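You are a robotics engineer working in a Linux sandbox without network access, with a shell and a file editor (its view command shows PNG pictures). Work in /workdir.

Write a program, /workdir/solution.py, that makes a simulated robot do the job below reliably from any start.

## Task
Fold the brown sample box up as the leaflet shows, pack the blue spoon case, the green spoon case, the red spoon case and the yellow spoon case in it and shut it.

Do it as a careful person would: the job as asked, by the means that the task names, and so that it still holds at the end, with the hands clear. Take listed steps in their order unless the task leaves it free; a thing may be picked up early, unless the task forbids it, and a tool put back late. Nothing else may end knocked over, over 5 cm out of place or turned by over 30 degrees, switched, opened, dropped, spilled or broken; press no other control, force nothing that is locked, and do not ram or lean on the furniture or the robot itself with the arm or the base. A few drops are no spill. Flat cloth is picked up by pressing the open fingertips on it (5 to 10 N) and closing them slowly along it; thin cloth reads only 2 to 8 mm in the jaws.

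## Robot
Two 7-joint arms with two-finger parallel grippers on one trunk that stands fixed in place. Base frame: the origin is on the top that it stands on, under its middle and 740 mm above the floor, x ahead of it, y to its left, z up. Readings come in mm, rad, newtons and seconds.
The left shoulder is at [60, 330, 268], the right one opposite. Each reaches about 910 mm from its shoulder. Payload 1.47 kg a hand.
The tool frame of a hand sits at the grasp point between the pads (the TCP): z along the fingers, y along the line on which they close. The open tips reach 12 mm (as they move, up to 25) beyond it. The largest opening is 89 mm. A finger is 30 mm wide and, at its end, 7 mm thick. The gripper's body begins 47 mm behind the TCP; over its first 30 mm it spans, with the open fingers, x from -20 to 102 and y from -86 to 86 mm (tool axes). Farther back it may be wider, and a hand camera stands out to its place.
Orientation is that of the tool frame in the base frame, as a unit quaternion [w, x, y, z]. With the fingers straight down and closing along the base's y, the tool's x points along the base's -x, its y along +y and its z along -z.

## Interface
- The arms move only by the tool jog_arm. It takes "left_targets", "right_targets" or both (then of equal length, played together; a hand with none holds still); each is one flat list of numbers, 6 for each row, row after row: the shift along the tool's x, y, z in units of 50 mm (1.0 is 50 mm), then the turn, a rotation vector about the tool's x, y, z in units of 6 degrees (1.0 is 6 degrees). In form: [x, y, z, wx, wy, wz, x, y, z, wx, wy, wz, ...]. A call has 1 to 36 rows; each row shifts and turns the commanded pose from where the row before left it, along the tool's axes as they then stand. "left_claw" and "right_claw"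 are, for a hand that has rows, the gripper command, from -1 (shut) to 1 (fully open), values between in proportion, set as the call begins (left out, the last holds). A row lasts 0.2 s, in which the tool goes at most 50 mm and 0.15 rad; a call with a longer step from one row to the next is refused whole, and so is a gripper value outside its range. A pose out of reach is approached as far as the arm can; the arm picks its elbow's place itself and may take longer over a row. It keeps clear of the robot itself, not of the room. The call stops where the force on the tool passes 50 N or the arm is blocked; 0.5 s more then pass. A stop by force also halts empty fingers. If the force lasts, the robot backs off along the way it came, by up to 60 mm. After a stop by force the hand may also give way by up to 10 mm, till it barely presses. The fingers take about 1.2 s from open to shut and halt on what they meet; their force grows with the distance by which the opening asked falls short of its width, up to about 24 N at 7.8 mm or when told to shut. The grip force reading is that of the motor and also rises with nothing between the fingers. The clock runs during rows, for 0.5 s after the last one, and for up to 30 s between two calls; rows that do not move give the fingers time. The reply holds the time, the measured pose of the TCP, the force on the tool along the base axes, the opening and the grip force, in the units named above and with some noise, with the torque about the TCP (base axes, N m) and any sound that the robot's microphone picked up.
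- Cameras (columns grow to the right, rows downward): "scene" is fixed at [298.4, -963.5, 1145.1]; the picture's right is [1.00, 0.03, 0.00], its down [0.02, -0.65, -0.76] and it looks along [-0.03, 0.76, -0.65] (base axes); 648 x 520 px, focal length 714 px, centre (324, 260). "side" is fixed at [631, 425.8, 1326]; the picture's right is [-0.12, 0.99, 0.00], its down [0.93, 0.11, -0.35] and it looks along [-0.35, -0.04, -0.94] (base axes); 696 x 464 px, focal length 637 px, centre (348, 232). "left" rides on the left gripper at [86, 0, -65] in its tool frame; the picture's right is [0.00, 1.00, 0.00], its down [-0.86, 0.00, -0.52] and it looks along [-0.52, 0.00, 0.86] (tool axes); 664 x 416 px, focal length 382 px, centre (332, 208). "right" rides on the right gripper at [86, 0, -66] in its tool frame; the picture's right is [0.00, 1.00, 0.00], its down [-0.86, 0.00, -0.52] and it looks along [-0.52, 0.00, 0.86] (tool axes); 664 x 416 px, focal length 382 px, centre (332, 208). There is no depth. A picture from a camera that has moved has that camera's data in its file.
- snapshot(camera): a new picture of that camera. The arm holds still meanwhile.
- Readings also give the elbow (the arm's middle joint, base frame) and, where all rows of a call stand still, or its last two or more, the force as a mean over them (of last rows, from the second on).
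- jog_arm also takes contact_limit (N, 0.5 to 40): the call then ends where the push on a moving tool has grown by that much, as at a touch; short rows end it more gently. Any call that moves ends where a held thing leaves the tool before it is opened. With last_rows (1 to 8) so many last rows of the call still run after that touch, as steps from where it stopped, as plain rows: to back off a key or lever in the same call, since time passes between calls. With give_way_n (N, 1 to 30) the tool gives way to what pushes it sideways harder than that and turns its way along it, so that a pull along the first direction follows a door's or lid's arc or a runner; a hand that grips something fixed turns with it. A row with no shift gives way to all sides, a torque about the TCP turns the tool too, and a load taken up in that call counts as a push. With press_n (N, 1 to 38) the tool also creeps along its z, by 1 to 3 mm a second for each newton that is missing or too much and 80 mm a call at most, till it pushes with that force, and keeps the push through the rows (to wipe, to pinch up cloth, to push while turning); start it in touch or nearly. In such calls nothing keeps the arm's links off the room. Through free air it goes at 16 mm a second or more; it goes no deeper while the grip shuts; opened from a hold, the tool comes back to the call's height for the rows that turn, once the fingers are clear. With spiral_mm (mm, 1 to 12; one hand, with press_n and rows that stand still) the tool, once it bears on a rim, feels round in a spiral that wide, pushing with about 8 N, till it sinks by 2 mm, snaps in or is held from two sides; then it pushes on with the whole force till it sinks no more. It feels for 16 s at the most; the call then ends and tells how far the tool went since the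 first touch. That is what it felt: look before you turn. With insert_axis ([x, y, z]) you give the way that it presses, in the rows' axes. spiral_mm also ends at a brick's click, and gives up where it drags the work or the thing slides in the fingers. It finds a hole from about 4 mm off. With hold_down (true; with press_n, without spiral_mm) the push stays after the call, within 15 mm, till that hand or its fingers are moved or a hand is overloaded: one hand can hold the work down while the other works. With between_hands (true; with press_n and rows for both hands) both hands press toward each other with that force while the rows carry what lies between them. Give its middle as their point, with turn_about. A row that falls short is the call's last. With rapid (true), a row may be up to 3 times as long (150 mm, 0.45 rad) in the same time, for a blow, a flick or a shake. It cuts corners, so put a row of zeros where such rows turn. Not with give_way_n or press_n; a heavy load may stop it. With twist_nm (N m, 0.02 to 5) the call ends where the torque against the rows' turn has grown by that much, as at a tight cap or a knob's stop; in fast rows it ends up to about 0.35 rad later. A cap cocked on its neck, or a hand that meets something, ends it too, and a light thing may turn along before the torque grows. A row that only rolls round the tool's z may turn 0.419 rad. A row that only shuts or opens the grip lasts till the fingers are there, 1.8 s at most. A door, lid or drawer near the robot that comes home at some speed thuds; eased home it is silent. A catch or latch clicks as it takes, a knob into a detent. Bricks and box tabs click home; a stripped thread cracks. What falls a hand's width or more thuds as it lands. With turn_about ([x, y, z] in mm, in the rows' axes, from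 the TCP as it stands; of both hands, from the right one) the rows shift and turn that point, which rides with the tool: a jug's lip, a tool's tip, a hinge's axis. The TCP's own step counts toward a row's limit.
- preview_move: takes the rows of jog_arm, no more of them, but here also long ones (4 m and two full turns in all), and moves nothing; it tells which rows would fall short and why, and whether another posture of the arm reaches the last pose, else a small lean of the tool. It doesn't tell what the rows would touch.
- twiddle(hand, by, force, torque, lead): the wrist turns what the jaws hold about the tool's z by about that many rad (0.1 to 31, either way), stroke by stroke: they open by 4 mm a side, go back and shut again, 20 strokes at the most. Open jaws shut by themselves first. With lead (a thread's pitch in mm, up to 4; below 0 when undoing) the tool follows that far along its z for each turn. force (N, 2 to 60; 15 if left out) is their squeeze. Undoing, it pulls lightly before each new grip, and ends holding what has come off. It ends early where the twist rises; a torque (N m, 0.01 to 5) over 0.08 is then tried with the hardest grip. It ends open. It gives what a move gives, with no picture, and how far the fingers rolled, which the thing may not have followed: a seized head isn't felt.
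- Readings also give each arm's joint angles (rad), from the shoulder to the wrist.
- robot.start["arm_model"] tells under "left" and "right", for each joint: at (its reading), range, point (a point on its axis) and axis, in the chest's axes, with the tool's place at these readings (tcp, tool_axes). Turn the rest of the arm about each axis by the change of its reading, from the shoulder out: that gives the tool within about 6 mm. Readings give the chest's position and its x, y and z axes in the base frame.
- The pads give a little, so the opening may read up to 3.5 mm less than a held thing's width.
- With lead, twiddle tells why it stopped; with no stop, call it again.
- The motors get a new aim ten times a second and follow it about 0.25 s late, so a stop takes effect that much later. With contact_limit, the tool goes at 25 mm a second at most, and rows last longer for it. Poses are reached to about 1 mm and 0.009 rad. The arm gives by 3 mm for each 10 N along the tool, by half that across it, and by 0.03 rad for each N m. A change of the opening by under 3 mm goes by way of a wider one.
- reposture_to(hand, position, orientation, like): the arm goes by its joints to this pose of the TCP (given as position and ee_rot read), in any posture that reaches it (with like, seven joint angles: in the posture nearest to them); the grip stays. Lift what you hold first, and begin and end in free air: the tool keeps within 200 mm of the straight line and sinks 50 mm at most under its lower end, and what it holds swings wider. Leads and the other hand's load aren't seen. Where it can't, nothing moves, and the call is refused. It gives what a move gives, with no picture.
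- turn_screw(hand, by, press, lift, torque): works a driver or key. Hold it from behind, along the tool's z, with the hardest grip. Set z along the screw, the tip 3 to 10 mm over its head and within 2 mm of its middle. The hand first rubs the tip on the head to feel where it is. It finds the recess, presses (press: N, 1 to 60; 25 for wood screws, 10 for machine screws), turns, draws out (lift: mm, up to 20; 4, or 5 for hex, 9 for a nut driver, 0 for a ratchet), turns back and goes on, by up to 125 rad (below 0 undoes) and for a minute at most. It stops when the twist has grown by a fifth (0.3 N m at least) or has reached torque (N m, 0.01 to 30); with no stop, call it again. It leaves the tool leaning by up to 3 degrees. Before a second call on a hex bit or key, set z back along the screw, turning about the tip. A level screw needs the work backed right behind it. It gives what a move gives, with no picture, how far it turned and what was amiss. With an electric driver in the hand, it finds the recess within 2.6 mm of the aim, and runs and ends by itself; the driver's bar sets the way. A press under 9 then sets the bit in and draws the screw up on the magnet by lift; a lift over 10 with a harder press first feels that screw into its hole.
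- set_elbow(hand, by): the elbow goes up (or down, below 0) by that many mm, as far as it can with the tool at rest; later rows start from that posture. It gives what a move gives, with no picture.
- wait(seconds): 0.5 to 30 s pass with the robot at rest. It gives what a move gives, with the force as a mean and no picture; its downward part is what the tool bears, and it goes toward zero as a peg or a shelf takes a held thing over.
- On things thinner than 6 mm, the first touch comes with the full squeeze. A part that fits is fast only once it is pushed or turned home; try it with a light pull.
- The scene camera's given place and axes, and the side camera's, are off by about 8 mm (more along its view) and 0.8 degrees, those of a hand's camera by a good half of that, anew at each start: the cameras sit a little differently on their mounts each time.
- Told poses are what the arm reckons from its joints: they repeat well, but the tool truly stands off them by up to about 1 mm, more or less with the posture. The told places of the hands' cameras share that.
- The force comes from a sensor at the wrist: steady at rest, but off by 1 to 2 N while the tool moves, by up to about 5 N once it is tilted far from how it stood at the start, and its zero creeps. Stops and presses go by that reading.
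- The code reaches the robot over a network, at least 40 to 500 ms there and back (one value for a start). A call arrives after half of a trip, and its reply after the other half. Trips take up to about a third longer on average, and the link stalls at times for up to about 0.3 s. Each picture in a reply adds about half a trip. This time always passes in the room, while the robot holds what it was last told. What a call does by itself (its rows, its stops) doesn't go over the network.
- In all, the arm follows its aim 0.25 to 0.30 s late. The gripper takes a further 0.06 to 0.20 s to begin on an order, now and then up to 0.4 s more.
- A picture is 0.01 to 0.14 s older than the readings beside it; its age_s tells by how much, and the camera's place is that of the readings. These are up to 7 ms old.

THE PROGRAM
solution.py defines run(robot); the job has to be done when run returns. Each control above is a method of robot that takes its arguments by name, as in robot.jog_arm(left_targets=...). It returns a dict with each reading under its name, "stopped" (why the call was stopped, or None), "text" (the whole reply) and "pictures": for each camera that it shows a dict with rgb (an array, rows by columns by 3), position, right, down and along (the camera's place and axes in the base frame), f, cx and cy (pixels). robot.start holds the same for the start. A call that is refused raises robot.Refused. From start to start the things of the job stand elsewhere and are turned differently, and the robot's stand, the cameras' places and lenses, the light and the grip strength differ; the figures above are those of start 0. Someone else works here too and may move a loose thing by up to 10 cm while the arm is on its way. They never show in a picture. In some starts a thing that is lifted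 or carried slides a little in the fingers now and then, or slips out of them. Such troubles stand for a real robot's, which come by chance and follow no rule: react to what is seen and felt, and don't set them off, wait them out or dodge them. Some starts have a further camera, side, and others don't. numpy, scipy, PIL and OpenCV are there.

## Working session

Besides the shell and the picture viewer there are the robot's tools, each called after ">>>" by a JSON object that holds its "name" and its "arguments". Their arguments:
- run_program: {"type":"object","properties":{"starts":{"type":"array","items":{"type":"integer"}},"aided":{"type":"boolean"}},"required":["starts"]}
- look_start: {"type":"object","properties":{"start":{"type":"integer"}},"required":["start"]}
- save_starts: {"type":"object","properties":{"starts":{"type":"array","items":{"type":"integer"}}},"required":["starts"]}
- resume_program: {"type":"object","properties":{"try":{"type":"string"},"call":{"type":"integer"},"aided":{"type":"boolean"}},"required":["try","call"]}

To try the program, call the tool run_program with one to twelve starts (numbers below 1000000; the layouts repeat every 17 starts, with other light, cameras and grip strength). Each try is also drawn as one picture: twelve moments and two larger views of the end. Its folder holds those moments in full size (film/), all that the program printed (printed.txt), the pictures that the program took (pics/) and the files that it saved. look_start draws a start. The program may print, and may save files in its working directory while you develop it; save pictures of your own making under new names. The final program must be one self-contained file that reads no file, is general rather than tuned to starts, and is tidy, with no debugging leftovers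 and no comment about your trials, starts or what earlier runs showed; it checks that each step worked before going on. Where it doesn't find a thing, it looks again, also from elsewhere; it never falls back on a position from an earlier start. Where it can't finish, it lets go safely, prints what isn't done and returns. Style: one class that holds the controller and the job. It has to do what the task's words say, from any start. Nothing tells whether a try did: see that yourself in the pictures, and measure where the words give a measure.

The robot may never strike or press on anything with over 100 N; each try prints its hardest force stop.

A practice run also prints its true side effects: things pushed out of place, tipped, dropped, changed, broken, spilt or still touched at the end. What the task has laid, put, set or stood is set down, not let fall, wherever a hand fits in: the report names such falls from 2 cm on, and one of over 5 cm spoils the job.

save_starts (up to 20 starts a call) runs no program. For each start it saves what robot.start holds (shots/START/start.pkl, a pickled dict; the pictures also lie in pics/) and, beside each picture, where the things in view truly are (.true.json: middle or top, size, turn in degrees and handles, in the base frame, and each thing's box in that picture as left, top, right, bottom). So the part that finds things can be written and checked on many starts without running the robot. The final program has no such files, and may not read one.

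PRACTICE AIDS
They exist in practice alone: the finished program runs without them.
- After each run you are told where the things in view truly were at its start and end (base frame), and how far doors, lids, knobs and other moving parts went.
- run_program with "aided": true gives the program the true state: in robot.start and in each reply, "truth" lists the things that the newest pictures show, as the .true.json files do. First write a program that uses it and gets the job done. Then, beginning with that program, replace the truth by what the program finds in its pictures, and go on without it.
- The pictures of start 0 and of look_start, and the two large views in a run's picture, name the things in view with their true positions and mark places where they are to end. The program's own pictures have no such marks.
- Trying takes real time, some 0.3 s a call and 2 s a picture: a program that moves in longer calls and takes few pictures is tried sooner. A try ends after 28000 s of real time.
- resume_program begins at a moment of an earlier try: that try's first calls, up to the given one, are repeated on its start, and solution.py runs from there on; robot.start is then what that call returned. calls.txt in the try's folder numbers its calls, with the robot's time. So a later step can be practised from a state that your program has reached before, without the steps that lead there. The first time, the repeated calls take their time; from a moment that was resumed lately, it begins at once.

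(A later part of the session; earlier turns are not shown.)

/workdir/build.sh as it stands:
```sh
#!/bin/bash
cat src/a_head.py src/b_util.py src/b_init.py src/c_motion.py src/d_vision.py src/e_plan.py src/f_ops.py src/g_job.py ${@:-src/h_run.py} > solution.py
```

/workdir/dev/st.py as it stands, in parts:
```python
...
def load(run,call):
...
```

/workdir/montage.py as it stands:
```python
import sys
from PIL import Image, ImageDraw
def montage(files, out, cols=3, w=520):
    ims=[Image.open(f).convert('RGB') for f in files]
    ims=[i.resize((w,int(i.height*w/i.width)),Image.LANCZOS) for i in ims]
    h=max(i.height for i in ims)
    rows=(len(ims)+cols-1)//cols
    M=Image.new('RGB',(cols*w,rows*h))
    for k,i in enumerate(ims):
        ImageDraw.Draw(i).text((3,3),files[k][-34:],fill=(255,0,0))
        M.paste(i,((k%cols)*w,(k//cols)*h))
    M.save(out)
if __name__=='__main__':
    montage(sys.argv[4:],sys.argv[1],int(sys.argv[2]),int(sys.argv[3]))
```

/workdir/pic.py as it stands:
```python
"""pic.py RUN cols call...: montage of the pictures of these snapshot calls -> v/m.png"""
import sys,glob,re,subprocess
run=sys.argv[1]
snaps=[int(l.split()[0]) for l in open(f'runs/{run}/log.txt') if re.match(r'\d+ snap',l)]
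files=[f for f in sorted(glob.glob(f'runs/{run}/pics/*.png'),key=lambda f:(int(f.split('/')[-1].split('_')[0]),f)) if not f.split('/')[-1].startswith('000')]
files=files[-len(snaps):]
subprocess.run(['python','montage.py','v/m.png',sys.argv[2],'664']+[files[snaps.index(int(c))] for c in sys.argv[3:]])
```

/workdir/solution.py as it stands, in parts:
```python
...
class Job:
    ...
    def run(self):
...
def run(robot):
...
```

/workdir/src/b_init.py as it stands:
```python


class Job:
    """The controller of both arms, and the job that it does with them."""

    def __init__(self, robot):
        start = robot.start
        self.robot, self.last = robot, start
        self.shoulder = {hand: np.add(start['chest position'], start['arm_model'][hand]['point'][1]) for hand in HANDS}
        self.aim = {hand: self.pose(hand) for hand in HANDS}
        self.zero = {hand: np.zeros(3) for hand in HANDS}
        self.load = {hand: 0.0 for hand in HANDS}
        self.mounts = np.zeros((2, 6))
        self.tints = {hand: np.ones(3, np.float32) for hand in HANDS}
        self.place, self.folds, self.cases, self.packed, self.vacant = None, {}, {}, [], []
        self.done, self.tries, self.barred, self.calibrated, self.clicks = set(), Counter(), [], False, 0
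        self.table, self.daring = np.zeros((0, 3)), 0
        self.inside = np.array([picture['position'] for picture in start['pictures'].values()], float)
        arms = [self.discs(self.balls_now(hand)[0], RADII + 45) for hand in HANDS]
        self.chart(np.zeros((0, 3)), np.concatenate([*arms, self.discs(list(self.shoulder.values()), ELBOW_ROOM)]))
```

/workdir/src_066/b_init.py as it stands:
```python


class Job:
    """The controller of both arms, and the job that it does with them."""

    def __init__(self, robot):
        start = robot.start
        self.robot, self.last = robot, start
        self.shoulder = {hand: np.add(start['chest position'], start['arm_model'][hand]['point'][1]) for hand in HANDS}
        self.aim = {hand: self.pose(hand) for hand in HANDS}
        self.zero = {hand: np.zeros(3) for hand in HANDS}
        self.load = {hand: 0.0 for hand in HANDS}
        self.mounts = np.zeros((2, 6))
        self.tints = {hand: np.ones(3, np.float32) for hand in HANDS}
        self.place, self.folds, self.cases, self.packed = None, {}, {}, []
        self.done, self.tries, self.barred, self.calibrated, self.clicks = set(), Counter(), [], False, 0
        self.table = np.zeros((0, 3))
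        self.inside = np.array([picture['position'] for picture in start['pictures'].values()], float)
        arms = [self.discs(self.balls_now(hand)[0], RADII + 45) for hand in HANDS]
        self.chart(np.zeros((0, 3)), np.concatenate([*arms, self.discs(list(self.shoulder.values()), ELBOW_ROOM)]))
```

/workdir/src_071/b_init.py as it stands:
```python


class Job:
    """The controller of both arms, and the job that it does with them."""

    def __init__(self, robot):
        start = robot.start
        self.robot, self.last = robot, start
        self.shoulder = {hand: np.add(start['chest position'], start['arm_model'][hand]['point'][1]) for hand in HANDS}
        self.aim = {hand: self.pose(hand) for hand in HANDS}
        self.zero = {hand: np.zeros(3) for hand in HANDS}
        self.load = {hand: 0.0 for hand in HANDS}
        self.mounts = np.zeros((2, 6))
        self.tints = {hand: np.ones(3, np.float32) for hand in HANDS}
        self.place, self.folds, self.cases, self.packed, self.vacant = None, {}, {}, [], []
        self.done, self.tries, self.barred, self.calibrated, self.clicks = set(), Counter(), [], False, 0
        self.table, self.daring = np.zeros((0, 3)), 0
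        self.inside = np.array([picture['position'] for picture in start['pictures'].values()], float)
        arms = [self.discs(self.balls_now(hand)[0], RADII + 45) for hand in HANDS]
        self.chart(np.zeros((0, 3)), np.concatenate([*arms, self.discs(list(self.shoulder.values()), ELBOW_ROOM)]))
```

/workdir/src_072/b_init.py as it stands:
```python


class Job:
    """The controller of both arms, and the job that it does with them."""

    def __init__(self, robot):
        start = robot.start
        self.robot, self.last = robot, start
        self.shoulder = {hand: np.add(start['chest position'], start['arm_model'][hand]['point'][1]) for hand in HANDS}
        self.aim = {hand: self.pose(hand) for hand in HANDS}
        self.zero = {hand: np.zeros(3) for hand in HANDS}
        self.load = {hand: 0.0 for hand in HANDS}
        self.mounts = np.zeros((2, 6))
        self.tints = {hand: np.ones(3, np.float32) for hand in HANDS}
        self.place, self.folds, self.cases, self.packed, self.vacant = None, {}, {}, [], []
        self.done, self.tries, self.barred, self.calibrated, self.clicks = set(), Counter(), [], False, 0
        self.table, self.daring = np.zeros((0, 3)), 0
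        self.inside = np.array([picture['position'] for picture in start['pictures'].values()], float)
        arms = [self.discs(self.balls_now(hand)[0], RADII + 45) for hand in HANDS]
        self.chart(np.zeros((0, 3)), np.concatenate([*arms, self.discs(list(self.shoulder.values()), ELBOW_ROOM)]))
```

View /workdir/runs/079_start66/film.png

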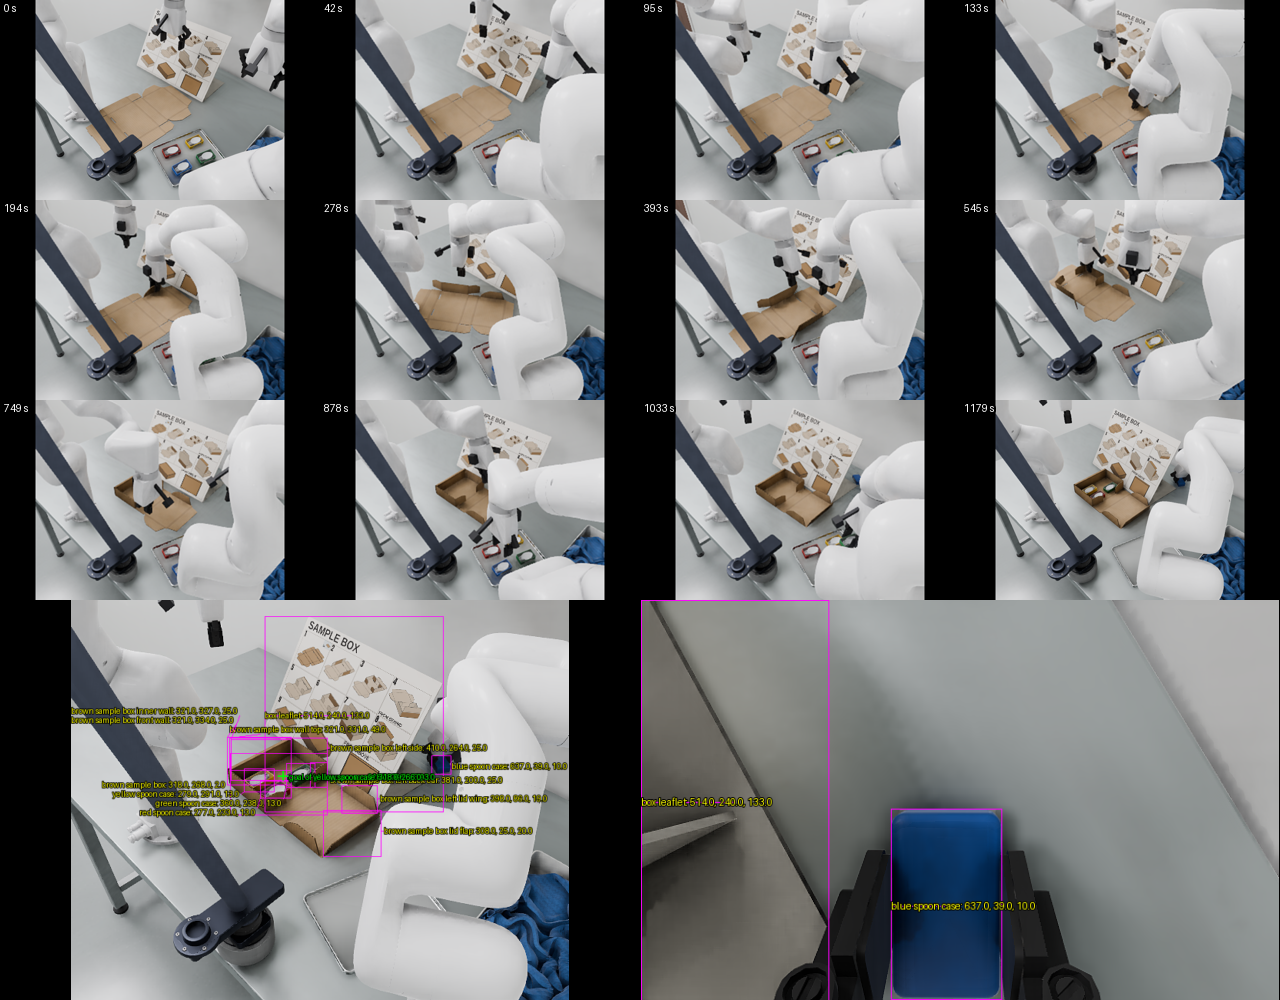

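```bash
cd /workdir; grep -h 'TEXT' runs/079_start66/log.txt | head -1 | cut -c1-700; grep -h -c 'outside' runs/07[0-9]*/log.txt | tr '\n' ' '; echo; grep -h -A3 -E 'TROUBLE.*(blocked|outside)' runs/0[67]*/log.txt | grep -E 'TROUBLE|ARM' | cut -c1-200 | head -30; python - <<'EOF'
import pickle,numpy as np,sys
sys.path.insert(0,'/workdir')
import subprocess; subprocess.run(['./build.sh'])
from solution import *
np.set_printoptions(precision=2,suppress=True,linewidth=200)
d=pickle.load(open('runs/079_start66/state475.pkl','rb'))
print(d['table']); h=ConvexHull(d['inside'][:,:2]); print(d['inside'][h.vertices].round())
EOF
ls runs/079_start66/film runs/079_start66/pics | head -30
```

```text
   TEXT left joints allow a turn about the tool's z of: [4.363, -3.316] | right joints allow a turn about the tool's z of: [5.934, -2.443] | the right forearm leant on something, up to 42 N | hardest press of base, trunk or arm so far: 48 N | stops so far: 2 | stopped in row 1 (right hand): the arm was blocked (forearm on something outside); the commanded pose is now the measured one
0 0 0 0 1 0 0 0 0 0 0 0 0 0 0 0 0 0 0 0 0 0 0 0 0 0 0 0 0 0 0 0 0 0 0 0 0 0 0 0 0 0 0 0 0 0 6 0 
!! TROUBLE lid stopped in row 4 (right hand): the arm was blocked; the commanded pose is now the measured one
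   ARM left [ 170.2 -144.3  224.6] x [-0.8  0.4 -0.4] q [ 1.3 -0.1  0.1  2.2 -0.4  0.8 -1.9] el [ 60.9 301.2 563.9] model el [ 63.4 301.4 564.4]
   ARM right [ 510.5 -308.6  269.4] x [0.4 0.9 0. ] q [-0.1  0.3  0.   1.5  0.2  1.8 -1.2] el [ 203.9 -340.   529. ] model el [ 203.9 -339.2  528.5]
!! TROUBLE blue stopped in row 1 (right hand): the arm was blocked (forearm on something outside); the commanded pose is now the measured one
   ARM left [360.6 147.6 123.8] x [1. 0. 0.] q [ 0.5 -0.3 -0.   2.7  0.4  0.6  0.2] el [ 26.  346.9 563.1] model el [ 25.4 346.5 563.1]
   ARM right [ 141.7 -138.8  125.1] x [-1.   0.3 -0. ] q [ 1.2 -0.7  0.   2.9 -0.   1.1 -1.7] el [   1.  -469.9  523.8] model el [   3.3 -471.1  523.9]
[[  1.     0.    46.  ]
 [ -1.    -0.   750.  ]
 [  1.    -0.02  62.  ]]
[[ 762.  -20.    0.]
 [ 598.  738.  514.]
 [ -32.  520.    8.]
 [ -81.  471.  268.]
 [-113.  430.  268.]
 [-133.  382.  268.]
 [-236. -396.  731.]
 [ -28. -555.    6.]
 [  15. -562.    0.]
 [ 114. -570.    0.]
 [ 432. -570.   35.]
 [ 746. -558.   29.]
 [ 749. -557.   29.]
 [ 754. -551.   32.]
 [ 755. -545.   24.]
 [ 762. -240.    0.]]
runs/079_start66/film:
00_0s.png
01_42s.png
02_95s.png
03_133s.png
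04_194s.png
05_278s.png
06_393s.png
07_545s.png
08_749s.png
09_878s.png
10_1033s.png
11_1179s.png

runs/079_start66/pics:
000_left.json
000_left.png
000_right.json
000_right.png
000_scene.json
000_scene.png
000_side.json
000_side.png
004_right.json
004_right.png
006_right.json
006_right.png
008_right.json
008_right.png
011_left.json
```

```bash
cd /workdir; for r in 079_start60 079_start53 079_start54 072_start44; do echo $r; grep -B4 -A4 -E 'TROUBLE (blue|red|green|yellow) stopped' runs/$r/log.txt | grep -v -E 'snap|TEXT|^--|recover|withdraw|TROUBLE' | sed -E 's/stopped in row.*/STOP/' | cut -c1-170 | awk '!/ARM/ || 1' | head -${N:-22}; done
```

```text
079_start60
  CASE blue [ 263.1 -446.8  177. ] 0.71 true ([265.0, -446.0, 14.0], 177.0, 0)
487 771s jog pack/carry/take R [-578.4   96.8   64.2] F[ 0.1 -0.4 -0.2] g51.6 
488 773s jog pack/carry/take R [-577.2  100.9   47.8] F[-0.2 -0.1  0.7] g51.6 STOP
   ARM left [326.5 -28.5 123.5] x [ 0.2 -1.  -0. ] q [ 0.8  0.2  0.1  2.2  0.3  1.  -0.7] el [128.1 259.9 549. ] model el [125.6 258.2 549.4]
   ARM right [ 270.8 -447.1   47.8] x [ 1.  -0.  -0.3] q [-0.4 -0.2 -0.1  2.8 -0.2  0.8 -0.3] el [  50.9 -328.9  565.9] model el [  51.7 -326.1  565.5]
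  CASE blue [ 240.6 -467.7    0. ] 0.73 true ([242.0, -467.0, 14.0], 179.0, 0)
503 793s jog pack/carry/take R [-591.3  117.1   64.2] F[-0.  -0.1 -0.8] g52.0 
504 795s jog pack/carry/take R [-590.1  124.2   38. ] F[ 0.1 -0.   1.1] g52.0 STOP
   ARM left [329.2 -27.6 269.7] x [ 0.2 -1.  -0. ] q [ 0.7  0.   0.1  1.9  0.2  1.4 -0.6] el [ 96.9 292.1 561.3] model el [ 96.8 291.5 560.9]
   ARM right [ 245.4 -468.1   38. ] x [ 1.   0.  -0.3] q [-0.5 -0.2 -0.1  2.9 -0.2  0.7 -0.4] el [  46.9 -328.2  565. ] model el [  49.1 -323.3  565.4]
  CASE blue [ 242.7 -464.4    0. ] 0.75 true ([242.0, -467.0, 14.0], 179.0, 0)
517 813s jog pack/carry/take R [-588.5  114.1   64.4] F[-0.3 -0.  -0.2] g52.4 
518 815s jog pack/carry/take R [-587.2  120.5   37.7] F[0.1 0.1 0.9] g52.4 STOP
   ARM left [329.2 -27.6 269.7] x [ 0.2 -1.  -0. ] q [ 0.7  0.   0.1  1.9  0.2  1.4 -0.6] el [ 96.9 292.1 561.3] model el [ 96.8 291.5 560.9]
   ARM right [ 248.2 -464.4   37.7] x [-1.   0.   0.3] q [-0.5 -0.2  0.   2.9 -0.2  0.7  2.8] el [  50.9 -324.1  565.9] model el [  50.5 -324.3  565.5]
  CASE red [ 259.2 -521.8  174. ] 0.63 true ([257.0, -524.0, 14.0], 173.0, 0)
553 872s jog pack/carry/take R [-646.7  134.4   62.4] F[ 0.   0.  -0.3] g51.6 
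554 874s jog pack/carry/take R [-647.8  134.    37.9] F[0.3 0.  1.2] g52.0 STOP
   ARM left [459.8 329.9 250.1] x [ 0.8 -0.6  0. ] q [ 0.  -0.2 -0.   2.2 -0.   1.2 -0.6] el [ 39. 331. 565.] model el [ 38.9 330.  564.9]
   ARM right [ 259.5 -522.6   37.9] x [-1.   0.1  0. ] q [-0.8 -0.2  0.   2.9 -0.   0.4  2.5] el [  52.9 -322.9  566.1] model el [  53.3 -323.4  565.5]
  CASE red [ 259.4 -522.2  174. ] 0.62 true ([257.0, -524.0, 14.0], 173.0, 0)
567 893s jog pack/carry/take R [-648.5  121.4   62.2] F[0.2 0.1 0.1] g52.0 
079_start53
  CASE blue [ 478.5 -475.7   66. ] 0.77 true ([480.0, -476.0, 14.0], -114.0, 0)
489 784s jog pack/carry/take R [-426.8  224.8   62.9] F[-0.   0.1  0.1] g52.1 
490 786s jog pack/carry/take R [-427.9  224.9   44.7] F[0.3 0.8 1.9] g52.1 STOP
   ARM left [ 292.5 -137.1  125.2] x [-0.4 -0.9  0. ] q [ 1.1  0.2  0.1  2.2 -0.3  0.6 -0.6] el [107.1 233.2 545.9] model el [103.6 232.  545.8]
   ARM right [ 479.4 -476.3   44.7] x [0.4 0.9 0. ] q [-0.2  0.2 -0.1  2.3  0.1  0.6 -1.5] el [ 176. -361.  540.] model el [ 173.2 -369.6  540.5]
079_start54
  CASE red [176.4 233.2  81. ] 0.64 true ([178.0, 231.0, 14.0], 82.0, 0)
517 819s jog pack/carry/take L [-418.3  -70.2   63.3] F[-0.4  0.3  0.4] g52.0 
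518 821s jog pack/carry/take L [-429.   -66.4   42. ] F[-0.2  0.3  0.2] g52.0 STOP
   ARM left [174.9 222.9  42. ] x [-0.1 -0.9 -0.5] q [ 1.1 -0.4 -0.1  3.  -0.4  0.9 -0.3] el [ 41.  379.  561.3] model el [ 35.8 376.9 561. ]
   ARM right [ 293.5 -465.   170.2] x [ 0.7 -0.7  0. ] q [-0.5 -0.7 -0.   2.8 -0.   1.   0.2] el [ -61.1 -263.   532.1] model el [ -60.  -260.4  531.4]
072_start44
  CASE blue [288.9 292.8  93. ] 0.73 true ([291.0, 291.0, 14.0], 94.0, 0)
445 827s jog pack/carry/take L [191.5  11.7  64.6] F[ 0.2 -0.5  0.3] g52.1 
446 829s jog pack/carry/take L [196.6  11.2  45.8] F[ 0.1 -0.   1.6] g52.1 STOP
   ARM left [289.1 285.8  45.8] x [ 0.  -1.  -0.3] q [ 0.4 -0.3 -0.   3.  -0.4  0.6 -0.8] el [ 17.1 346.6 561.9] model el [ 15.8 345.4 561.8]
   ARM right [ 346.9 -132.   125.7] x [ 1.  0. -0.] q [ 0.5 -0.2  0.1  2.6  0.   0.8  0.5] el [  38.  -334.9  565.1] model el [  42.8 -342.   564.7]
```

```bash
cd /workdir; f=runs/079_start60/log.txt; n=$(grep -n 'STEP blue' $f | head -1 | cut -d: -f1); sed -n "$n,\$p" $f | grep -E 'STEP|CASE|take R|take L|take/grip [LR] .*g3[0-9]' | sed -E 's/stopped in row.*/STOP/' | cut -c1-130 | head -75; python pic.py 079_start60 3 486 502 552 566 >/dev/null 2>&1
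```

```text
== STEP blue call 481 try 0 t 758 real 1270 mem 383
  CASE blue [ 263.1 -446.8  177. ] 0.71 true ([265.0, -446.0, 14.0], 177.0, 0)
487 771s jog pack/carry/take R [-578.4   96.8   64.2] F[ 0.1 -0.4 -0.2] g51.6 
488 773s jog pack/carry/take R [-577.2  100.9   47.8] F[-0.2 -0.1  0.7] g51.6 STOP
== STEP blue call 496 try 1 t 780 real 1298 mem 383
  CASE blue [ 242.8 -463.8    0. ] 0.78 true ([242.0, -467.0, 14.0], 179.0, 0)
  CASE blue [ 240.6 -467.7    0. ] 0.73 true ([242.0, -467.0, 14.0], 179.0, 0)
503 793s jog pack/carry/take R [-591.3  117.1   64.2] F[-0.  -0.1 -0.8] g52.0 
504 795s jog pack/carry/take R [-590.1  124.2   38. ] F[ 0.1 -0.   1.1] g52.0 STOP
== STEP blue call 510 try 2 t 799 real 1326 mem 383
  CASE blue [ 242.  -464.2    0. ] 0.81 true ([242.0, -467.0, 14.0], 179.0, 0)
  CASE blue [ 242.7 -464.4    0. ] 0.75 true ([242.0, -467.0, 14.0], 179.0, 0)
517 813s jog pack/carry/take R [-588.5  114.1   64.4] F[-0.3 -0.  -0.2] g52.4 
518 815s jog pack/carry/take R [-587.2  120.5   37.7] F[0.1 0.1 0.9] g52.4 STOP
== STEP green call 524 try 0 t 820 real 1354 mem 383
  CASE blue [ 242.3 -464.3    0. ] 0.81 true ([242.0, -467.0, 14.0], 179.0, 0)
  CASE green [ 165.4 -436.4  171. ] 0.71 true ([167.0, -437.0, 14.0], 172.0, 0)
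531 833s jog pack/carry/take R [-549.1  174.5   63.2] F[-0.8 -0.4 -0.2] g52.4 
532 835s jog pack/carry/take R [-544.   187.6   36.4] F[-0.8 -0.3 -0.4] g52.4 
533 837s jog carry/take/grip R [-544.   187.6   36.5] F[-0.6 -0.4  0.1] g36.0 
  CASE green [190.9 101.   15. ] 0.52 true ([192.0, 100.0, 13.0], -165.0, 0)
== STEP red call 547 try 0 t 860 real 1411 mem 383
  CASE red [ 259.2 -521.8  174. ] 0.63 true ([257.0, -524.0, 14.0], 173.0, 0)
553 872s jog pack/carry/take R [-646.7  134.4   62.4] F[ 0.   0.  -0.3] g51.6 
554 874s jog pack/carry/take R [-647.8  134.    37.9] F[0.3 0.  1.2] g52.0 STOP
== STEP red call 560 try 1 t 878 real 1436 mem 383
  CASE red [ 257.6 -523.4  174. ] 0.71 true ([257.0, -524.0, 14.0], 173.0, 0)
  CASE red [ 259.4 -522.2  174. ] 0.62 true ([257.0, -524.0, 14.0], 173.0, 0)
567 893s jog pack/carry/take R [-648.5  121.4   62.2] F[0.2 0.1 0.1] g52.0 
568 895s jog pack/carry/take R [-649.  121.   38.] F[ 0.4 -0.2  1.2] g52.0 STOP
== STEP red call 574 try 2 t 900 real 1464 mem 383
  CASE red [ 257.1 -523.5  174. ] 0.75 true ([257.0, -524.0, 14.0], 173.0, 0)
  CASE red [ 255.2 -523.9  174. ] 0.54 true ([257.0, -524.0, 14.0], 173.0, 0)
581 914s jog pack/carry/take R [-649.4  125.9   62.7] F[0.  0.  0.2] g51.6 
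582 916s jog pack/carry/take R [-650.1  125.6   37.8] F[ 0.4 -0.2  1.4] g52.0 STOP
== STEP yellow call 588 try 0 t 921 real 1491 mem 383
  CASE red [ 257.2 -523.1  174. ] 0.75 true ([257.0, -524.0, 14.0], 173.0, 0)
  CASE yellow [ 157.9 -510.   177. ] 0.76 true ([160.0, -510.0, 14.0], 176.0, 0)
595 934s jog pack/carry/take R [-616.4  205.9   64. ] F[-0.4 -0.2 -0.5] g51.6 
596 936s jog pack/carry/take R [-614.1  213.3   35.8] F[-0.1 -0.1  0.1] g51.6 
597 938s jog carry/take/grip R [-614.2  213.2   36. ] F[-0.3 -0.   0.5] g36.0 
  CASE yellow [179.1 149.7  15. ] 0.55 true ([180.0, 149.0, 13.0], -165.0, 0)
== STEP blue call 606 try 3 t 953 real 1538 mem 383
  CASE blue [ 239.8 -467.7    0. ] 0.77 true ([242.0, -467.0, 14.0], 179.0, 0)
612 966s jog pack/carry/take R [-591.6  123.9   64.7] F[-0.5 -0.5  0. ] g52.4 
613 968s jog pack/carry/take R [-590.3  130.9   38.1] F[-0.1  0.   0.9] g52.4 STOP
== STEP blue call 619 try 4 t 973 real 1561 mem 383
  CASE blue None 0.00 true ([242.0, -467.0, 14.0], 179.0, 0)
  CASE blue [ 243.9 -467.     0. ] 0.57 true ([242.0, -467.0, 14.0], 179.0, 0)
  CASE blue [ 242.9 -464.9    0. ] 0.76 true ([242.0, -467.0, 14.0], 179.0, 0)
646 1021s jog pack/carry/take R [-501.2   54.9   64.9] F[-0.4 -0.2  0.1] g52.0 
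647 1023s jog pack/carry/take R [-500.7   62.8   36. ] F[-0.3 -0.2  0.2] g51.6 
648 1025s jog carry/take/grip R [-500.8   62.9   36. ] F[-0.1 -0.2  0.4] g36.0 
  CASE blue [321.3  12.    3. ] 0.34 true ([322.0, 11.0, 13.0], 4.0, 0)
== STEP red call 658 try 3 t 1041 real 1643 mem 383
  CASE red [ 255.3 -524.5  174. ] 0.50 true ([257.0, -525.0, 14.0], 174.0, 0)
664 1054s jog pack/carry/take R [-559.9   58.    62.7] F[ 0.2 -0.2  0.1] g51.6 
665 1055s jog pack/carry/take R [-559.8   57.5   32.1] F[ 0.1 -0.   0.3] g51.6 
666 1058s jog carry/take/grip R [-559.8   57.6   32. ] F[ 0.1 -0.2  0.3] g36.0 
  CASE red [318.1  64.5   3. ] 0.42 true ([319.0, 63.0, 13.0], -176.0, 0)
== STEP back wall call 675 try 0 t 1073 real 1682 mem 383
== STEP lid call 711 try 0 t 1146 real 1796 mem 383
```

View /workdir/v/m.png

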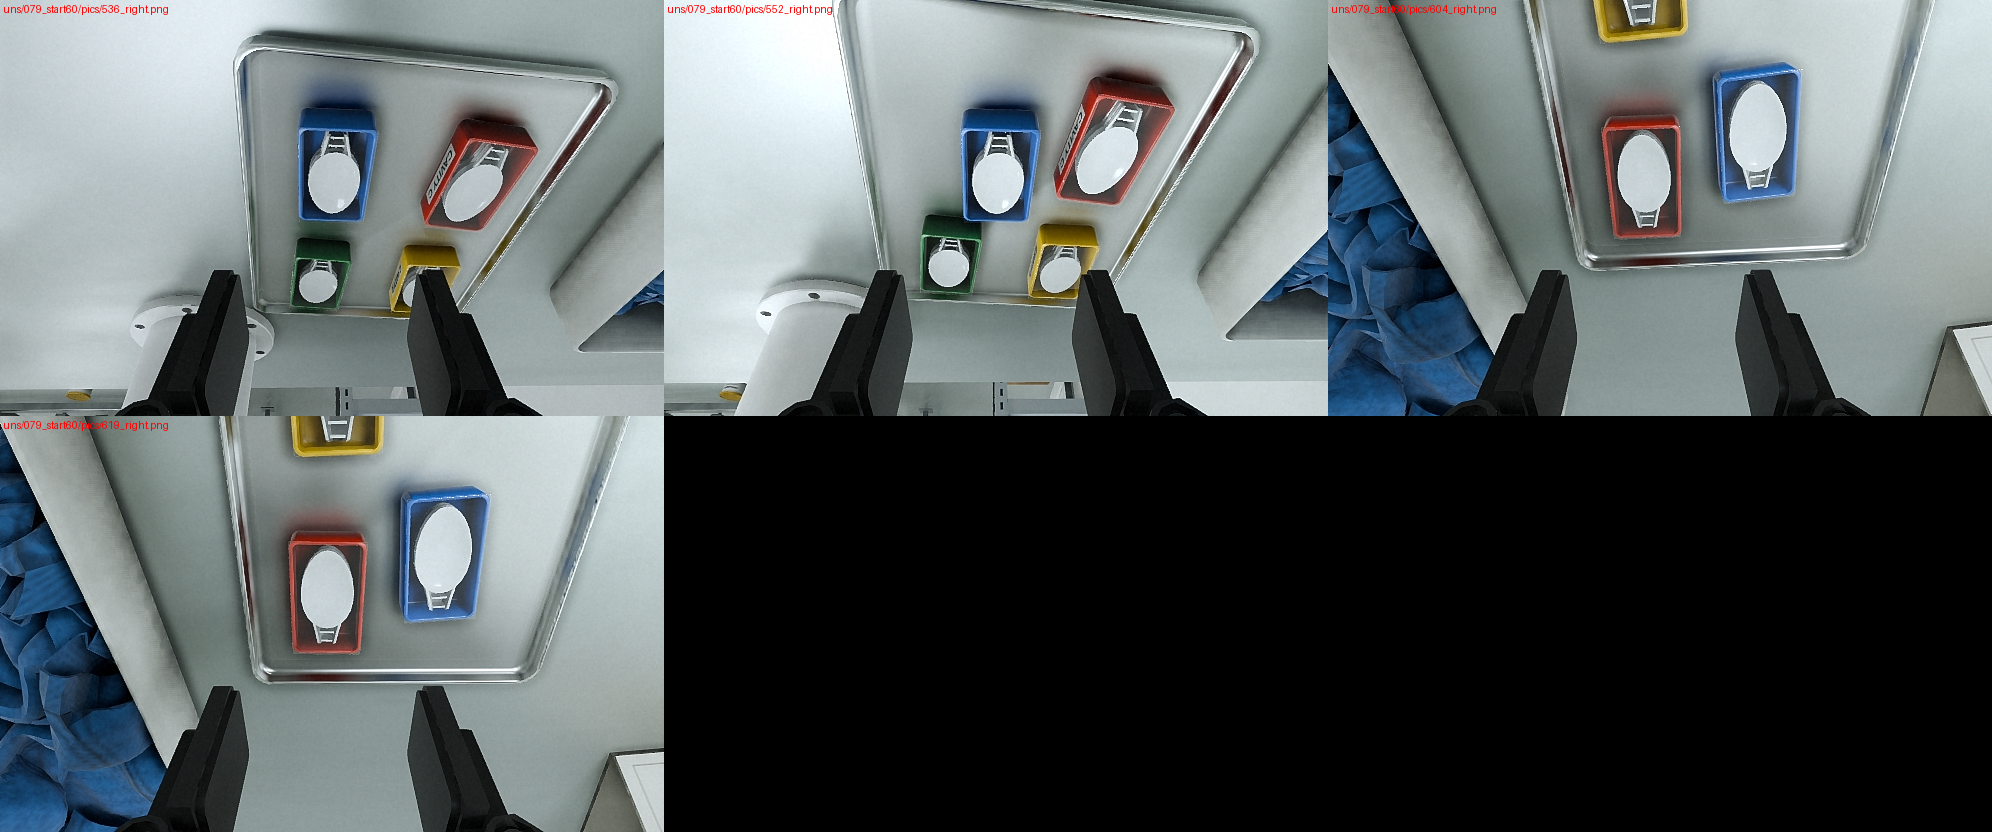

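```bash
cd /workdir; show(){ grep -B$3 -A$4 -E "TROUBLE $2" runs/$1/log.txt | grep -v -E 'snap|^--' | sed -E 's/; the commanded.*//; s/left joints allow.*z of: \[[^]]*\] \| //' | cut -c1-${W:-200}; echo; }; show 079_start59 'right side' 12 14; show 079_start53 lid 9 3; show 079_start63 'left side the' 6 3
```

```text
188 272s jog crease/prise/catch_edge l F[ 6.3  1.6 24.2] R [ 31.1 141.1  24.3] F[ 1. 11.  7.] g0.0 
189 273s jog crease/prise l F[ 6.   1.3 24.7] R [ 31.2 140.9  27.1] F[0.1 6.8 0.1] g0.0 
190 275s jog crease/prise l F[ 5.4 -0.6 23.4] R [ 30.3 139.1  34.2] F[-0.6  8.6 -1.2] g0.0 
191 276s jog crease/prise l F[ 4.9 -2.3 22.5] R [ 30.  133.7  44.9] F[-0.4 11.5  1.5] g0.0 
192 278s jog crease/prise l F[ 4.5 -3.1 21.7] R [ 29.7 121.9  59.4] F[ 0.  10.5  6.9] g0.0 
193 279s jog crease/prise l F[ 4.5 -3.2 21.9] R [ 31.8 127.9  67.7] F[-0.2 -0.   0. ] g0.0 
194 280s jog crease/prise l F[ 4.6 -3.  22. ] R [ 32.3 153.2 124.5] F[-0.1 -0.   0. ] g0.0 
  FIT 1.00 [398.6 312.4 174.1] FL=74 LS=79 LFE=-22 LBE=-25 RS=18
  TRU ERR [-1.6  0.4  0.1] tilt 0 LBE=-22 FL=73 LS=77 RS=20 LFE=-21
196 282s jog crease l F[ 4.  -2.8 21.5] R [ 32.  152.7  26.7] F[-0.3  0.1  0.1] g0.0 
197 288s jog crease R [30.  70.8 45.3] F[0.2 1.3 2.4] g0.0 stopped in row 26 (left hand): the force on the tool passed its limit at 50 N (the readings are from after the stop)
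!! TROUBLE right side stopped in row 26 (left hand): the force on the tool passed its limit at 50 N (the readings are from after the stop)
   TEXT stops so far: 1, the hardest at 50 N | stopped in row 26 (left hand): the force on the tool passed its limit at 50 N (the readings are from after the stop)
   ARM left [373.7 371.1  27.1] x [ 1.  -0.1  0. ] q [-0.2  0.   0.   2.7  0.5  0.6 -0.8] el [114. 342. 560.] model el [114.3 342.4 560.4]
   ARM right [361.5 245.1  45.3] x [-1.   0.1 -0. ] q [ 1.1  0.8 -0.   1.4  0.   1.  -2. ] el [ 175.  -106.1  427.1] model el [ 176.4 -107.4  427.5]
198 289s jog recover/withdraw/let_go L [ 31.4 -58.6  35.6] F[ 0.3  0.6 -0.6] g0.0 
199 290s jog withdraw/let_go/rise L [ 32.1 -58.8 124.1] F[-0.3  0.2 -0.4] g0.0 
200 291s jog recover/withdraw/let_go R [29.9 71.3 53.4] F[-0.2  0.3  0. ] g0.0 
201 292s jog withdraw/let_go/rise R [ 30.3  71.2 123.5] F[-0.   0.2  0. ] g0.0 
202 294s jog recover/locate/overlook L [ 32.1 -57.6 268.6] F[-0.3  0.2 -0.3] g0.0 
203 295s jog recover/locate/overlook R [ 31.1  70.4 268.9] F[0.1 0.3 0.4] g0.0 
  FIT 0.75 [410.1 353.  169. ] FL=74 LS=79 LFE=-20 LBE=-24 RS=74 RFE=-32 RBE=-27
  TRU ERR [-1.1 -0.2 -0. ] tilt 0 LBE=-22 FL=73 LS=77 RS=74 LFE=-20
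== STEP right side call 205 try 1 t 295 real 528 mem 340

619 1028s rep shut_lid/begin/travel L [101.8   1.  125.1] F[ 0.1 -0.2 -0.6] g0.0 
620 1030s jog begin/confirm/overlook L [101.8  -0.3 269.7] F[ 0.4 -0.1 -0.3] g0.0 
621 1031s jog begin/confirm/overlook R [-276.2    0.4  269.6] F[ 0.3 -1.  -1.3] g0.0 
  FIT 0.84 [ 260.9 -189.3  154.7] LW=92 LS=90 LFE=90 LBE=90 RS=90 RFE=90 RBE=90 WT=90 FW=90 IW=90 RW=92 FL=76 BW=32 LID=8
  TRU ERR [-0.1  0.3 -0.3] tilt 0 RFE=90 LW=90 FL=73 RS=89 FW=89 WT=86 RBE=91 IW=93 LBE=91 RW=91 LS=89 LFE=90
624 1035s jog shut_lid/grip L [ 99.   -6.4 264.7] F[-1.2 -9.1 -4.8] g78.1 R [-276.4    0.8  269.6] F[ 0.1 -1.5 -0.7] g84.3 
625 1037s jog shut_lid/descend L [101.2  -1.9 224.6] F[ 1.3 -0.3 -3.9] g80.1 stopped in row 4 (right hand): the arm was blocked
!! TROUBLE lid stopped in row 4 (right hand): the arm was blocked
   TEXT the right upper arm leant on something, up to 25 N | stops so far: 1 | stopped in row 4 (right hand): the arm was blocked
   ARM left [ 170.2 -144.3  224.6] x [-0.8  0.4 -0.4] q [ 1.3 -0.1  0.1  2.2 -0.4  0.8 -1.9] el [ 60.9 301.2 563.9] model el [ 63.4 301.4 564.4]
   ARM right [ 510.5 -308.6  269.4] x [0.4 0.9 0. ] q [-0.1  0.3  0.   1.5  0.2  1.8 -1.2] el [ 203.9 -340.   529. ] model el [ 203.9 -339.2  528.5]

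  FIT 1.00 [ 31.1 115.4  90.5] LW=89 LS=22
  TRU ERR [ 2.4 -1.2 -0.5] tilt 0 LW=90 LS=22
160 309s jog crease l F[ 3.7  3.9 21.8] R [ -31.3 -152.7   27.6] F[-0.2  0.1 -0.3] g0.0 
161 315s jog crease l F[ 3.6  4.1 21.6] R [-31.5 -68.7  41.6] F[ -8.9 -12.2  19.5] g0.0 
162 317s jog crease l F[ 3.6  4.1 21.7] R [-31.6 -61.2  84.8] F[ 0.2 -0.   0.1] g0.0 
163 318s jog crease/arrive l F[ 3.5  3.9 21.6] R [-31.5 -61.5  77.1] F[-0.2  0.4 -0.2] g0.0 
!! TROUBLE left side the right hand stayed 8 mm short of its aim
   TEXT right joints allow a turn about the tool's z of: [3.142, -2.967]
   ARM left [-23.2  80.5  26.5] x [-0.  1. -0.] q [ 1.9 -0.1  0.1  2.9 -0.4  0.5 -2.3] el [ 51.8 319.1 565.1] model el [ 54.5 317.5 565.6]
   ARM right [92.9 84.4 77.1] x [-0.  1. -0.] q [ 1.4  0.1  0.1  2.4 -0.   0.6 -0.1] el [  69.2 -253.9  555.9] model el [  66.2 -253.9  555.8]
```

```bash
cd /workdir; f=runs/079_start63/log.txt; n=$(grep -n 'finds nothing' $f | head -1 | cut -d: -f1); sed -n "$((n-42)),$((n+62))p" $f | grep -v -E 'snap' | sed -E 's/; the commanded.*//; s/ (LW|RW|LBE|RBE|FL)=[0-9]+//g' | cut -c1-150
```

```text
438 930s jog roll_front/lift_front l F[-1.5 -0.2 19.6] R [74.8 30.8 87.2] F[ 1.9  0.2 -4.9] g3.1 
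439 931s jog roll_front/lift_front l F[-1.6 -0.1 19.4] R [75.8 31.1 99.4] F[0.7 0.1 0.3] g40.0 
440 933s jog roll_front/lift_front l F[-2.2 -0.7 20. ] R [168.   30.  134.6] F[-0.1 -0.2 -0.3] g40.0 
  FIT 0.75 [294.3 381.2 -98.8] LS=85 LFE=80 RS=76 RFE=80 WT=24 FW=30 IW=4
  TRU ERR [0.5 2.4 0.2] tilt 0 RS=74 RFE=78 FW=39 WT=31 IW=4 LS=82 LFE=80
  FIT 0.79 [294.3 381.3 -98.7] LS=85 LFE=80 RS=75 RFE=80 WT=24 FW=30 IW=4
  TRU ERR [0.3 2.4 0.3] tilt 0 RS=74 RFE=78 FW=39 WT=31 IW=4 LS=82 LFE=80
442 936s jog roll_front l F[-1.5  0.4 19.2] R [167.7  30.5  82.6] F[ 0.2 -0.4  0. ] g40.0 
443 940s jog roll_front l F[-1.2  0.1 19.4] R [ 99.9  31.  102.7] F[ 1.1  0.3 -0.2] g39.6 
444 942s jog roll_front l F[-1.   0.3 19.2] R [78.2 30.8 73.7] F[0.2 0.7 4.4] g62.4 
445 944s jog roll_front/bear L [-30.4 -49.1  26.3] F[ 0.5 -0.9 25.5] g0.0 
446 945s jog roll_front/steer l F[ 0.2 -0.9 25.5] R [72.6 30.7 74.5] F[0.5 0.4 4.3] g50.9 
447 947s jog roll_front/steer l F[ 0.5 -1.1 26. ] R [66.3 30.7 74.5] F[-0.1  0.9  4.8] g41.5 
448 948s jog roll_front/steer l F[ 0.6 -0.9 26. ] R [61.9 30.5 67.4] F[-0.6  0.8  4.6] g41.5 
449 950s jog roll_front/steer l F[ 0.4 -1.  25.7] R [55.6 29.4 59.1] F[0.7 0.4 4.3] g40.0 
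450 952s jog roll_front/steer l F[ 0.4 -0.6 25.8] R [49.5 29.4 57.1] F[-0.8  0.5  4.9] g40.8 
451 953s jog roll_front/steer l F[-0.4 -0.6  4.1] R [50.6 29.4 55.2] F[-0.2  0.3  2.7] g34.4 stopped in row 3 (right hand): the held thing left the to
452 955s jog roll_front/steer L [-30.6 -49.1  26.2] F[ 0.7 -0.6 26.7] g0.0 R [52.9 29.2 47.4] F[-1.7  1.4  4.8] g34.0 
453 956s jog roll_front/steer l F[ 0.5 -0.7 27. ] R [54.3 29.  41.1] F[-2.1  0.1  3.9] g29.5 
454 958s jog roll_front/steer l F[ 0.6 -0.6 26.9] R [54.5 29.7 31.9] F[-2.1 -0.4  3. ] g29.5 
455 960s jog roll_front l F[ 0.7 -0.5 26.8] R [59.  29.4 32.1] F[ 2.1 -0.7  6.4] g18.8 
456 962s jog roll_front l F[ 0.6 -0.4 26.8] R [63.  29.7 32. ] F[-3.6  0.3  1.5] g9.2 
457 964s jog roll_front/grip l F[ 0.8 -0.3 26.9] R [65.2 29.9 29.9] F[-0.5  0.   0. ] g24.4 
458 966s jog roll_front/let_go l F[ 0.7 -0.4 26.9] R [65.  30.1 39.9] F[ 0.1  0.2 -0.2] g24.4 
459 967s jog roll_front/let_go/rise l F[ 0.5 -0.1 27.1] R [ 65.1  30.1 122.3] F[ 0.2  0.3 -1. ] g24.4 
460 969s jog roll_front/grip l F[ 0.5 -0.2 26.9] R [ 64.7  30.1 123.2] F[-0.2 -0.  -0.3] g0.0 
  FIT 0.99 [294.1 381.  -98.5] LS=90 LFE=90 RS=90 RFE=90 WT=90 FW=90 IW=90
  TRU ERR [0.8 1.2 0.5] tilt 0 RS=89 RFE=90 FW=90 WT=80 IW=99 LS=89 LFE=90
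462 971s jog roll_front/press/descend l F[ 0.5 -0.2 26.8] R [ 64.7  30.  123.2] F[ 0.2  0.1 -0.5] g0.0 
463 974s jog roll_front/press/descend l F[ 0.6 -0.3 27.1] R [64.3 30.1 81.5] F[-0.2  0.2  0.4] g0.0 
464 976s jog roll_front/press l F[ 0.5 -0.2 26.6] R [64.3 30.2 75.6] F[ 0.3 -0.1  1.1] g0.0 
465 978s jog roll_front/press/bear l F[ 0.4 -0.4 26.5] R [63.9 30.3 75.1] F[ 1.8 -0.3  5.4] g0.0  heard: click, click
466 980s jog roll_front/press/bear l F[ 0.5 -0.2 26.5] R [63.2 30.5 74.7] F[ 4.9 -1.2 11. ] g0.0 
467 982s jog roll_front/press/bear l F[ 0.1 -0.3 26.1] R [63.1 30.5 74.5] F[ 6.2 -1.1 14.4] g0.0 
468 983s jog roll_front/press/bear l F[ 0.  -0.3 26. ] R [62.9 30.5 74.3] F[10.  -2.5 19.9] g0.0 
469 985s jog roll_front/press/bear l F[-0.2 -0.4 25.8] R [62.6 30.5 74.2] F[11.8 -2.9 22.2] g0.0 
470 986s jog roll_front/press/bear l F[-0.4 -0.6 25.8] R [61.9 30.7 74.2] F[12.1 -2.6 24.7] g0.0 
471 988s jog roll_front/press/bear l F[-0.5 -0.5 25.7] R [61.6 30.7 74.1] F[12.8 -2.7 27. ] g0.0 
472 989s jog roll_front/press/bear l F[-0.7 -0.6 25.7] R [61.4 30.8 74.1] F[12.4 -2.7 27. ] g0.0 
473 990s jog roll_front/press/bear l F[-1.  -0.8 25.5] R [61.3 30.9 74. ] F[13.5 -2.7 28.5] g0.0 
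!! TROUBLE front wall the right hand finds nothing to press on
474 992s jog recover/withdraw/let_go L [-30.2 -51.9  27.5] F[-0.6  1.4  2.3] g0.0 r F[10.6 -2.1 27.7] 
475 993s jog withdraw/let_go/rise L [-28.9 -53.  123.5] F[ 0.5  0.1 -0.1] g0.0 r F[10.3 -1.7 27.3] 
476 994s jog recover/withdraw/let_go R [60.5 31.2 74.3] F[ 1.3  0.2 13.4] g0.0 
477 996s jog withdraw/let_go/rise R [ 64.3  30.2 122.1] F[-0.2  0.7 -0.7] g0.0 
478 998s jog recover/locate/overlook L [-29.  -52.3 268.5] F[-0.2  0.4  0.3] g0.0 
479 999s jog recover/locate/overlook R [ 64.2  30.3 147.2] F[-0.3  0.1  0.2] g0.0 
  FIT 0.94 [293.  379.7 -98.5] LS=90 LFE=90 RS=90 RFE=90 WT=90 FW=90 IW=90
  TRU ERR [1.2 1.2 0.5] tilt 0 RS=89 RFE=90 FW=89 WT=90 IW=89 LS=89 LFE=90
== STEP front wall call 481 try 1 t 999 real 1577 mem 412
482 1003s rep roll_front/begin/travel R [179.7  15.  125.1] F[-0.4 -0.4 -0.2] g0.0 
483 1005s rep roll_front/begin/travel L [-30.7 -48.  125.1] F[-0.3  0.5  0.6] g0.0 
  FIT 0.93 [291.9 379.7 -98.8] LS=90 LFE=90 RS=90 RFE=90 WT=90 FW=90 IW=90
  TRU ERR [1.3 0.1 0.2] tilt 0 RS=89 RFE=90 FW=89 WT=90 IW=89 LS=89 LFE=90
486 1008s jog roll_front/press/descend L [-30.8 -47.9 125.3] F[-0.2  0.4  0.5] g0.0 
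487 1012s jog roll_front/press/descend L [-30.1 -48.5  32.4] F[ 0.1 -0.2  0. ] g0.0 
488 1014s jog roll_front/press L [-30.5 -48.2  27.2] F[ 0.7 -1.   3.8] g0.0 
489 1016s jog roll_front/press/bear L [-30.8 -48.1  26.6] F[ 3.2 -2.8 13.7] g0.0 
490 1018s jog roll_front/press/bear L [-31.  -48.   26.3] F[ 6.1 -4.9 24.6] g0.0 
  FIT 1.00 [295.  379.6 -98.9] LS=90 LFE=90 RS=90 RFE=90 WT=90 FW=90 IW=90
  TRU ERR [0.9 3.1 0.1] tilt 0 RS=89 RFE=90 FW=89 WT=90 IW=89 LS=89 LFE=90
492 1022s jog roll_front l F[ 5.4 -4.6 24.2] R [78.5 29.  69.4] F[-0.7 -0.2  0.2] g62.4 
493 1023s jog roll_front/steer l F[ 3.9 -5.2 24.1] R [72.2 30.  70.4] F[0.1 0.2 0.5] g50.4 
494 1025s jog roll_front/steer l F[ 3.8 -4.9 24. ] R [67.2 30.1 69.4] F[ 0.1 -0.2  0.1] g41.5 
495 1026s jog roll_front/steer l F[ 4.  -5.3 23.7] R [61.2 30.3 63.1] F[ 0.  -0.3  0. ] g41.5 
496 1028s jog roll_front/steer l F[ 3.9 -5.1 23.5] R [55.2 30.1 55.4] F[-0.3  0.4  0.1] g39.6 
497 1029s jog roll_front/steer l F[ 3.8 -5.1 24. ] R [51.  28.9 51.4] F[-0.8  0.6  0.3] g39.6 
498 1031s jog roll_front/steer l F[ 3.7 -4.8 23.6] R [52.2 31.3 44.9] F[-0.4 -0.1  0.2] g33.6 
499 1032s jog roll_front/steer l F[ 3.6 -4.5 23.4] R [53.6 29.1 39.1] F[-0.5  0.1 -0.2] g28.8 
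500 1034s jog roll_front/steer l F[ 3.5 -4.5 23.3] R [55.6 29.6 30.7] F[-0.5 -0.1  0.1] g28.8 
501 1036s jog roll_front l F[ 1.2 -4.1 22. ] R [60.2 31.  30.4] F[-2.2  2.7  0.5] g9.6 
502 1038s jog roll_front/grip l F[ 1.4 -3.7 21.9] R [60.6 28.7 29.5] F[-0.5  0.2 -0.1] g24.4 
503 1040s jog roll_front/let_go l F[ 1.3 -3.7 21.8] R [60.1 29.1 39.3] F[-0.1 -0.4  0.3] g24.4 
504 1041s jog roll_front/let_go/rise l F[ 1.3 -3.8 21.4] R [ 60.8  29.  124.5] F[-0.3 -0.  -0.7] g24.4 
505 1043s jog roll_front/grip l F[ 1.5 -3.6 21.7] R [ 60.4  29.3 125.4] F[-0.4 -0.3  0.1] g0.0 
  FIT 1.00 [295.4 382.2 -98.4] LS=90 LFE=90 RS=90 RFE=90 WT=90 FW=90 IW=90
  TRU ERR [ 0.6  1.5 -0.4] tilt 0 RS=89 RFE=90 FW=89 WT=89 IW=90 LS=89 LFE=90
507 1045s jog roll_front/press/descend l F[ 1.5 -3.6 21.7] R [ 63.4  28.7 125.6] F[-0.2 -0.   0.1] g0.0 
508 1048s jog roll_front/press/descend l F[ 1.4 -3.5 21.7] R [62.8 28.9 83.5] F[0.2 0.  0.1] g0.0 
509 1050s jog roll_front/press l F[ 1.3 -3.3 21.5] R [62.9 28.9 78. ] F[-0.1  0.3  0.1] g0.0 
510 1052s jog roll_front/press/bear l F[ 1.3 -3.  21.4] R [62.6 29.  74.7] F[0.1 0.4 1.4] g0.0 
511 1054s jog roll_front/press/bear l F[ 1.  -2.8 20.7] R [62.1 29.  74.5] F[1.1 0.1 6.4] g0.0 
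512 1056s jog roll_front/press/bear l F[ 1.2 -3.1 21. ] R [61.6 29.3 74.3] F[ 5.5 -1.1 12.6] g0.0 
513 1058s jog roll_front/press/bear l F[ 1.  -2.9 20.7] R [61.4 29.2 74.2] F[ 8.2 -1.8 16.4] g0.0 
514 1059s jog roll_front/press/bear l F[ 0.6 -3.1 20.4] R [61.3 29.3 74.2] F[ 9.4 -2.2 21.2] g0.0 
515 1061s jog roll_front/press/bear l F[ 0.4 -3.  20.4] R [61.2 29.4 74.1] F[11.1 -2.5 24.1] g0.0 
516 1062s jog roll_front/press/bear l F[ 0.2 -3.  20. ] R [61.1 29.5 74.1] F[12.  -2.5 25.3] g0.0 
517 1064s jog roll_front/press/bear l F[ 0.  -3.  20.1] R [60.7 29.3 74. ] F[14.2 -3.2 28.2] g0.0 
518 1065s jog roll_front/settle/let_go L [-30.4 -51.2  28.6] F[0.1 0.1 0. ] g0.0 R [60.7 29.4 74.1] F[ 4.8 -0.7 14.5] g0.0 
519 1067s jog settle/let_go/rise L [-29.8 -51.4 123.8] F[ 0.  -0.1  0.2] g0.0 R [ 63.1  29.3 124.7] F[ 0.  -0.1  0.3] g0.0 
  FIT 0.91 [295.1 382.  -98.4] LS=90 LFE=90 RS=90 RFE=90 WT=90 FW=90 IW=90
  TRU ERR [ 1.   0.3 -0.4] tilt 0 RS=89 RFE=90 FW=89 WT=90 IW=89 LS=89 LFE=90
!! TROUBLE front wall the tabs did not click home
522 1070s jog recover/locate/overlook L [-29.9 -50.5 268.7] F[-0.2  0.4 -0.2] g0.0 
523 1071s jog recover/locate/overlook R [ 63.   29.5 149.7] F[ 0.4 -0.2  0.5] g0.0 
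```

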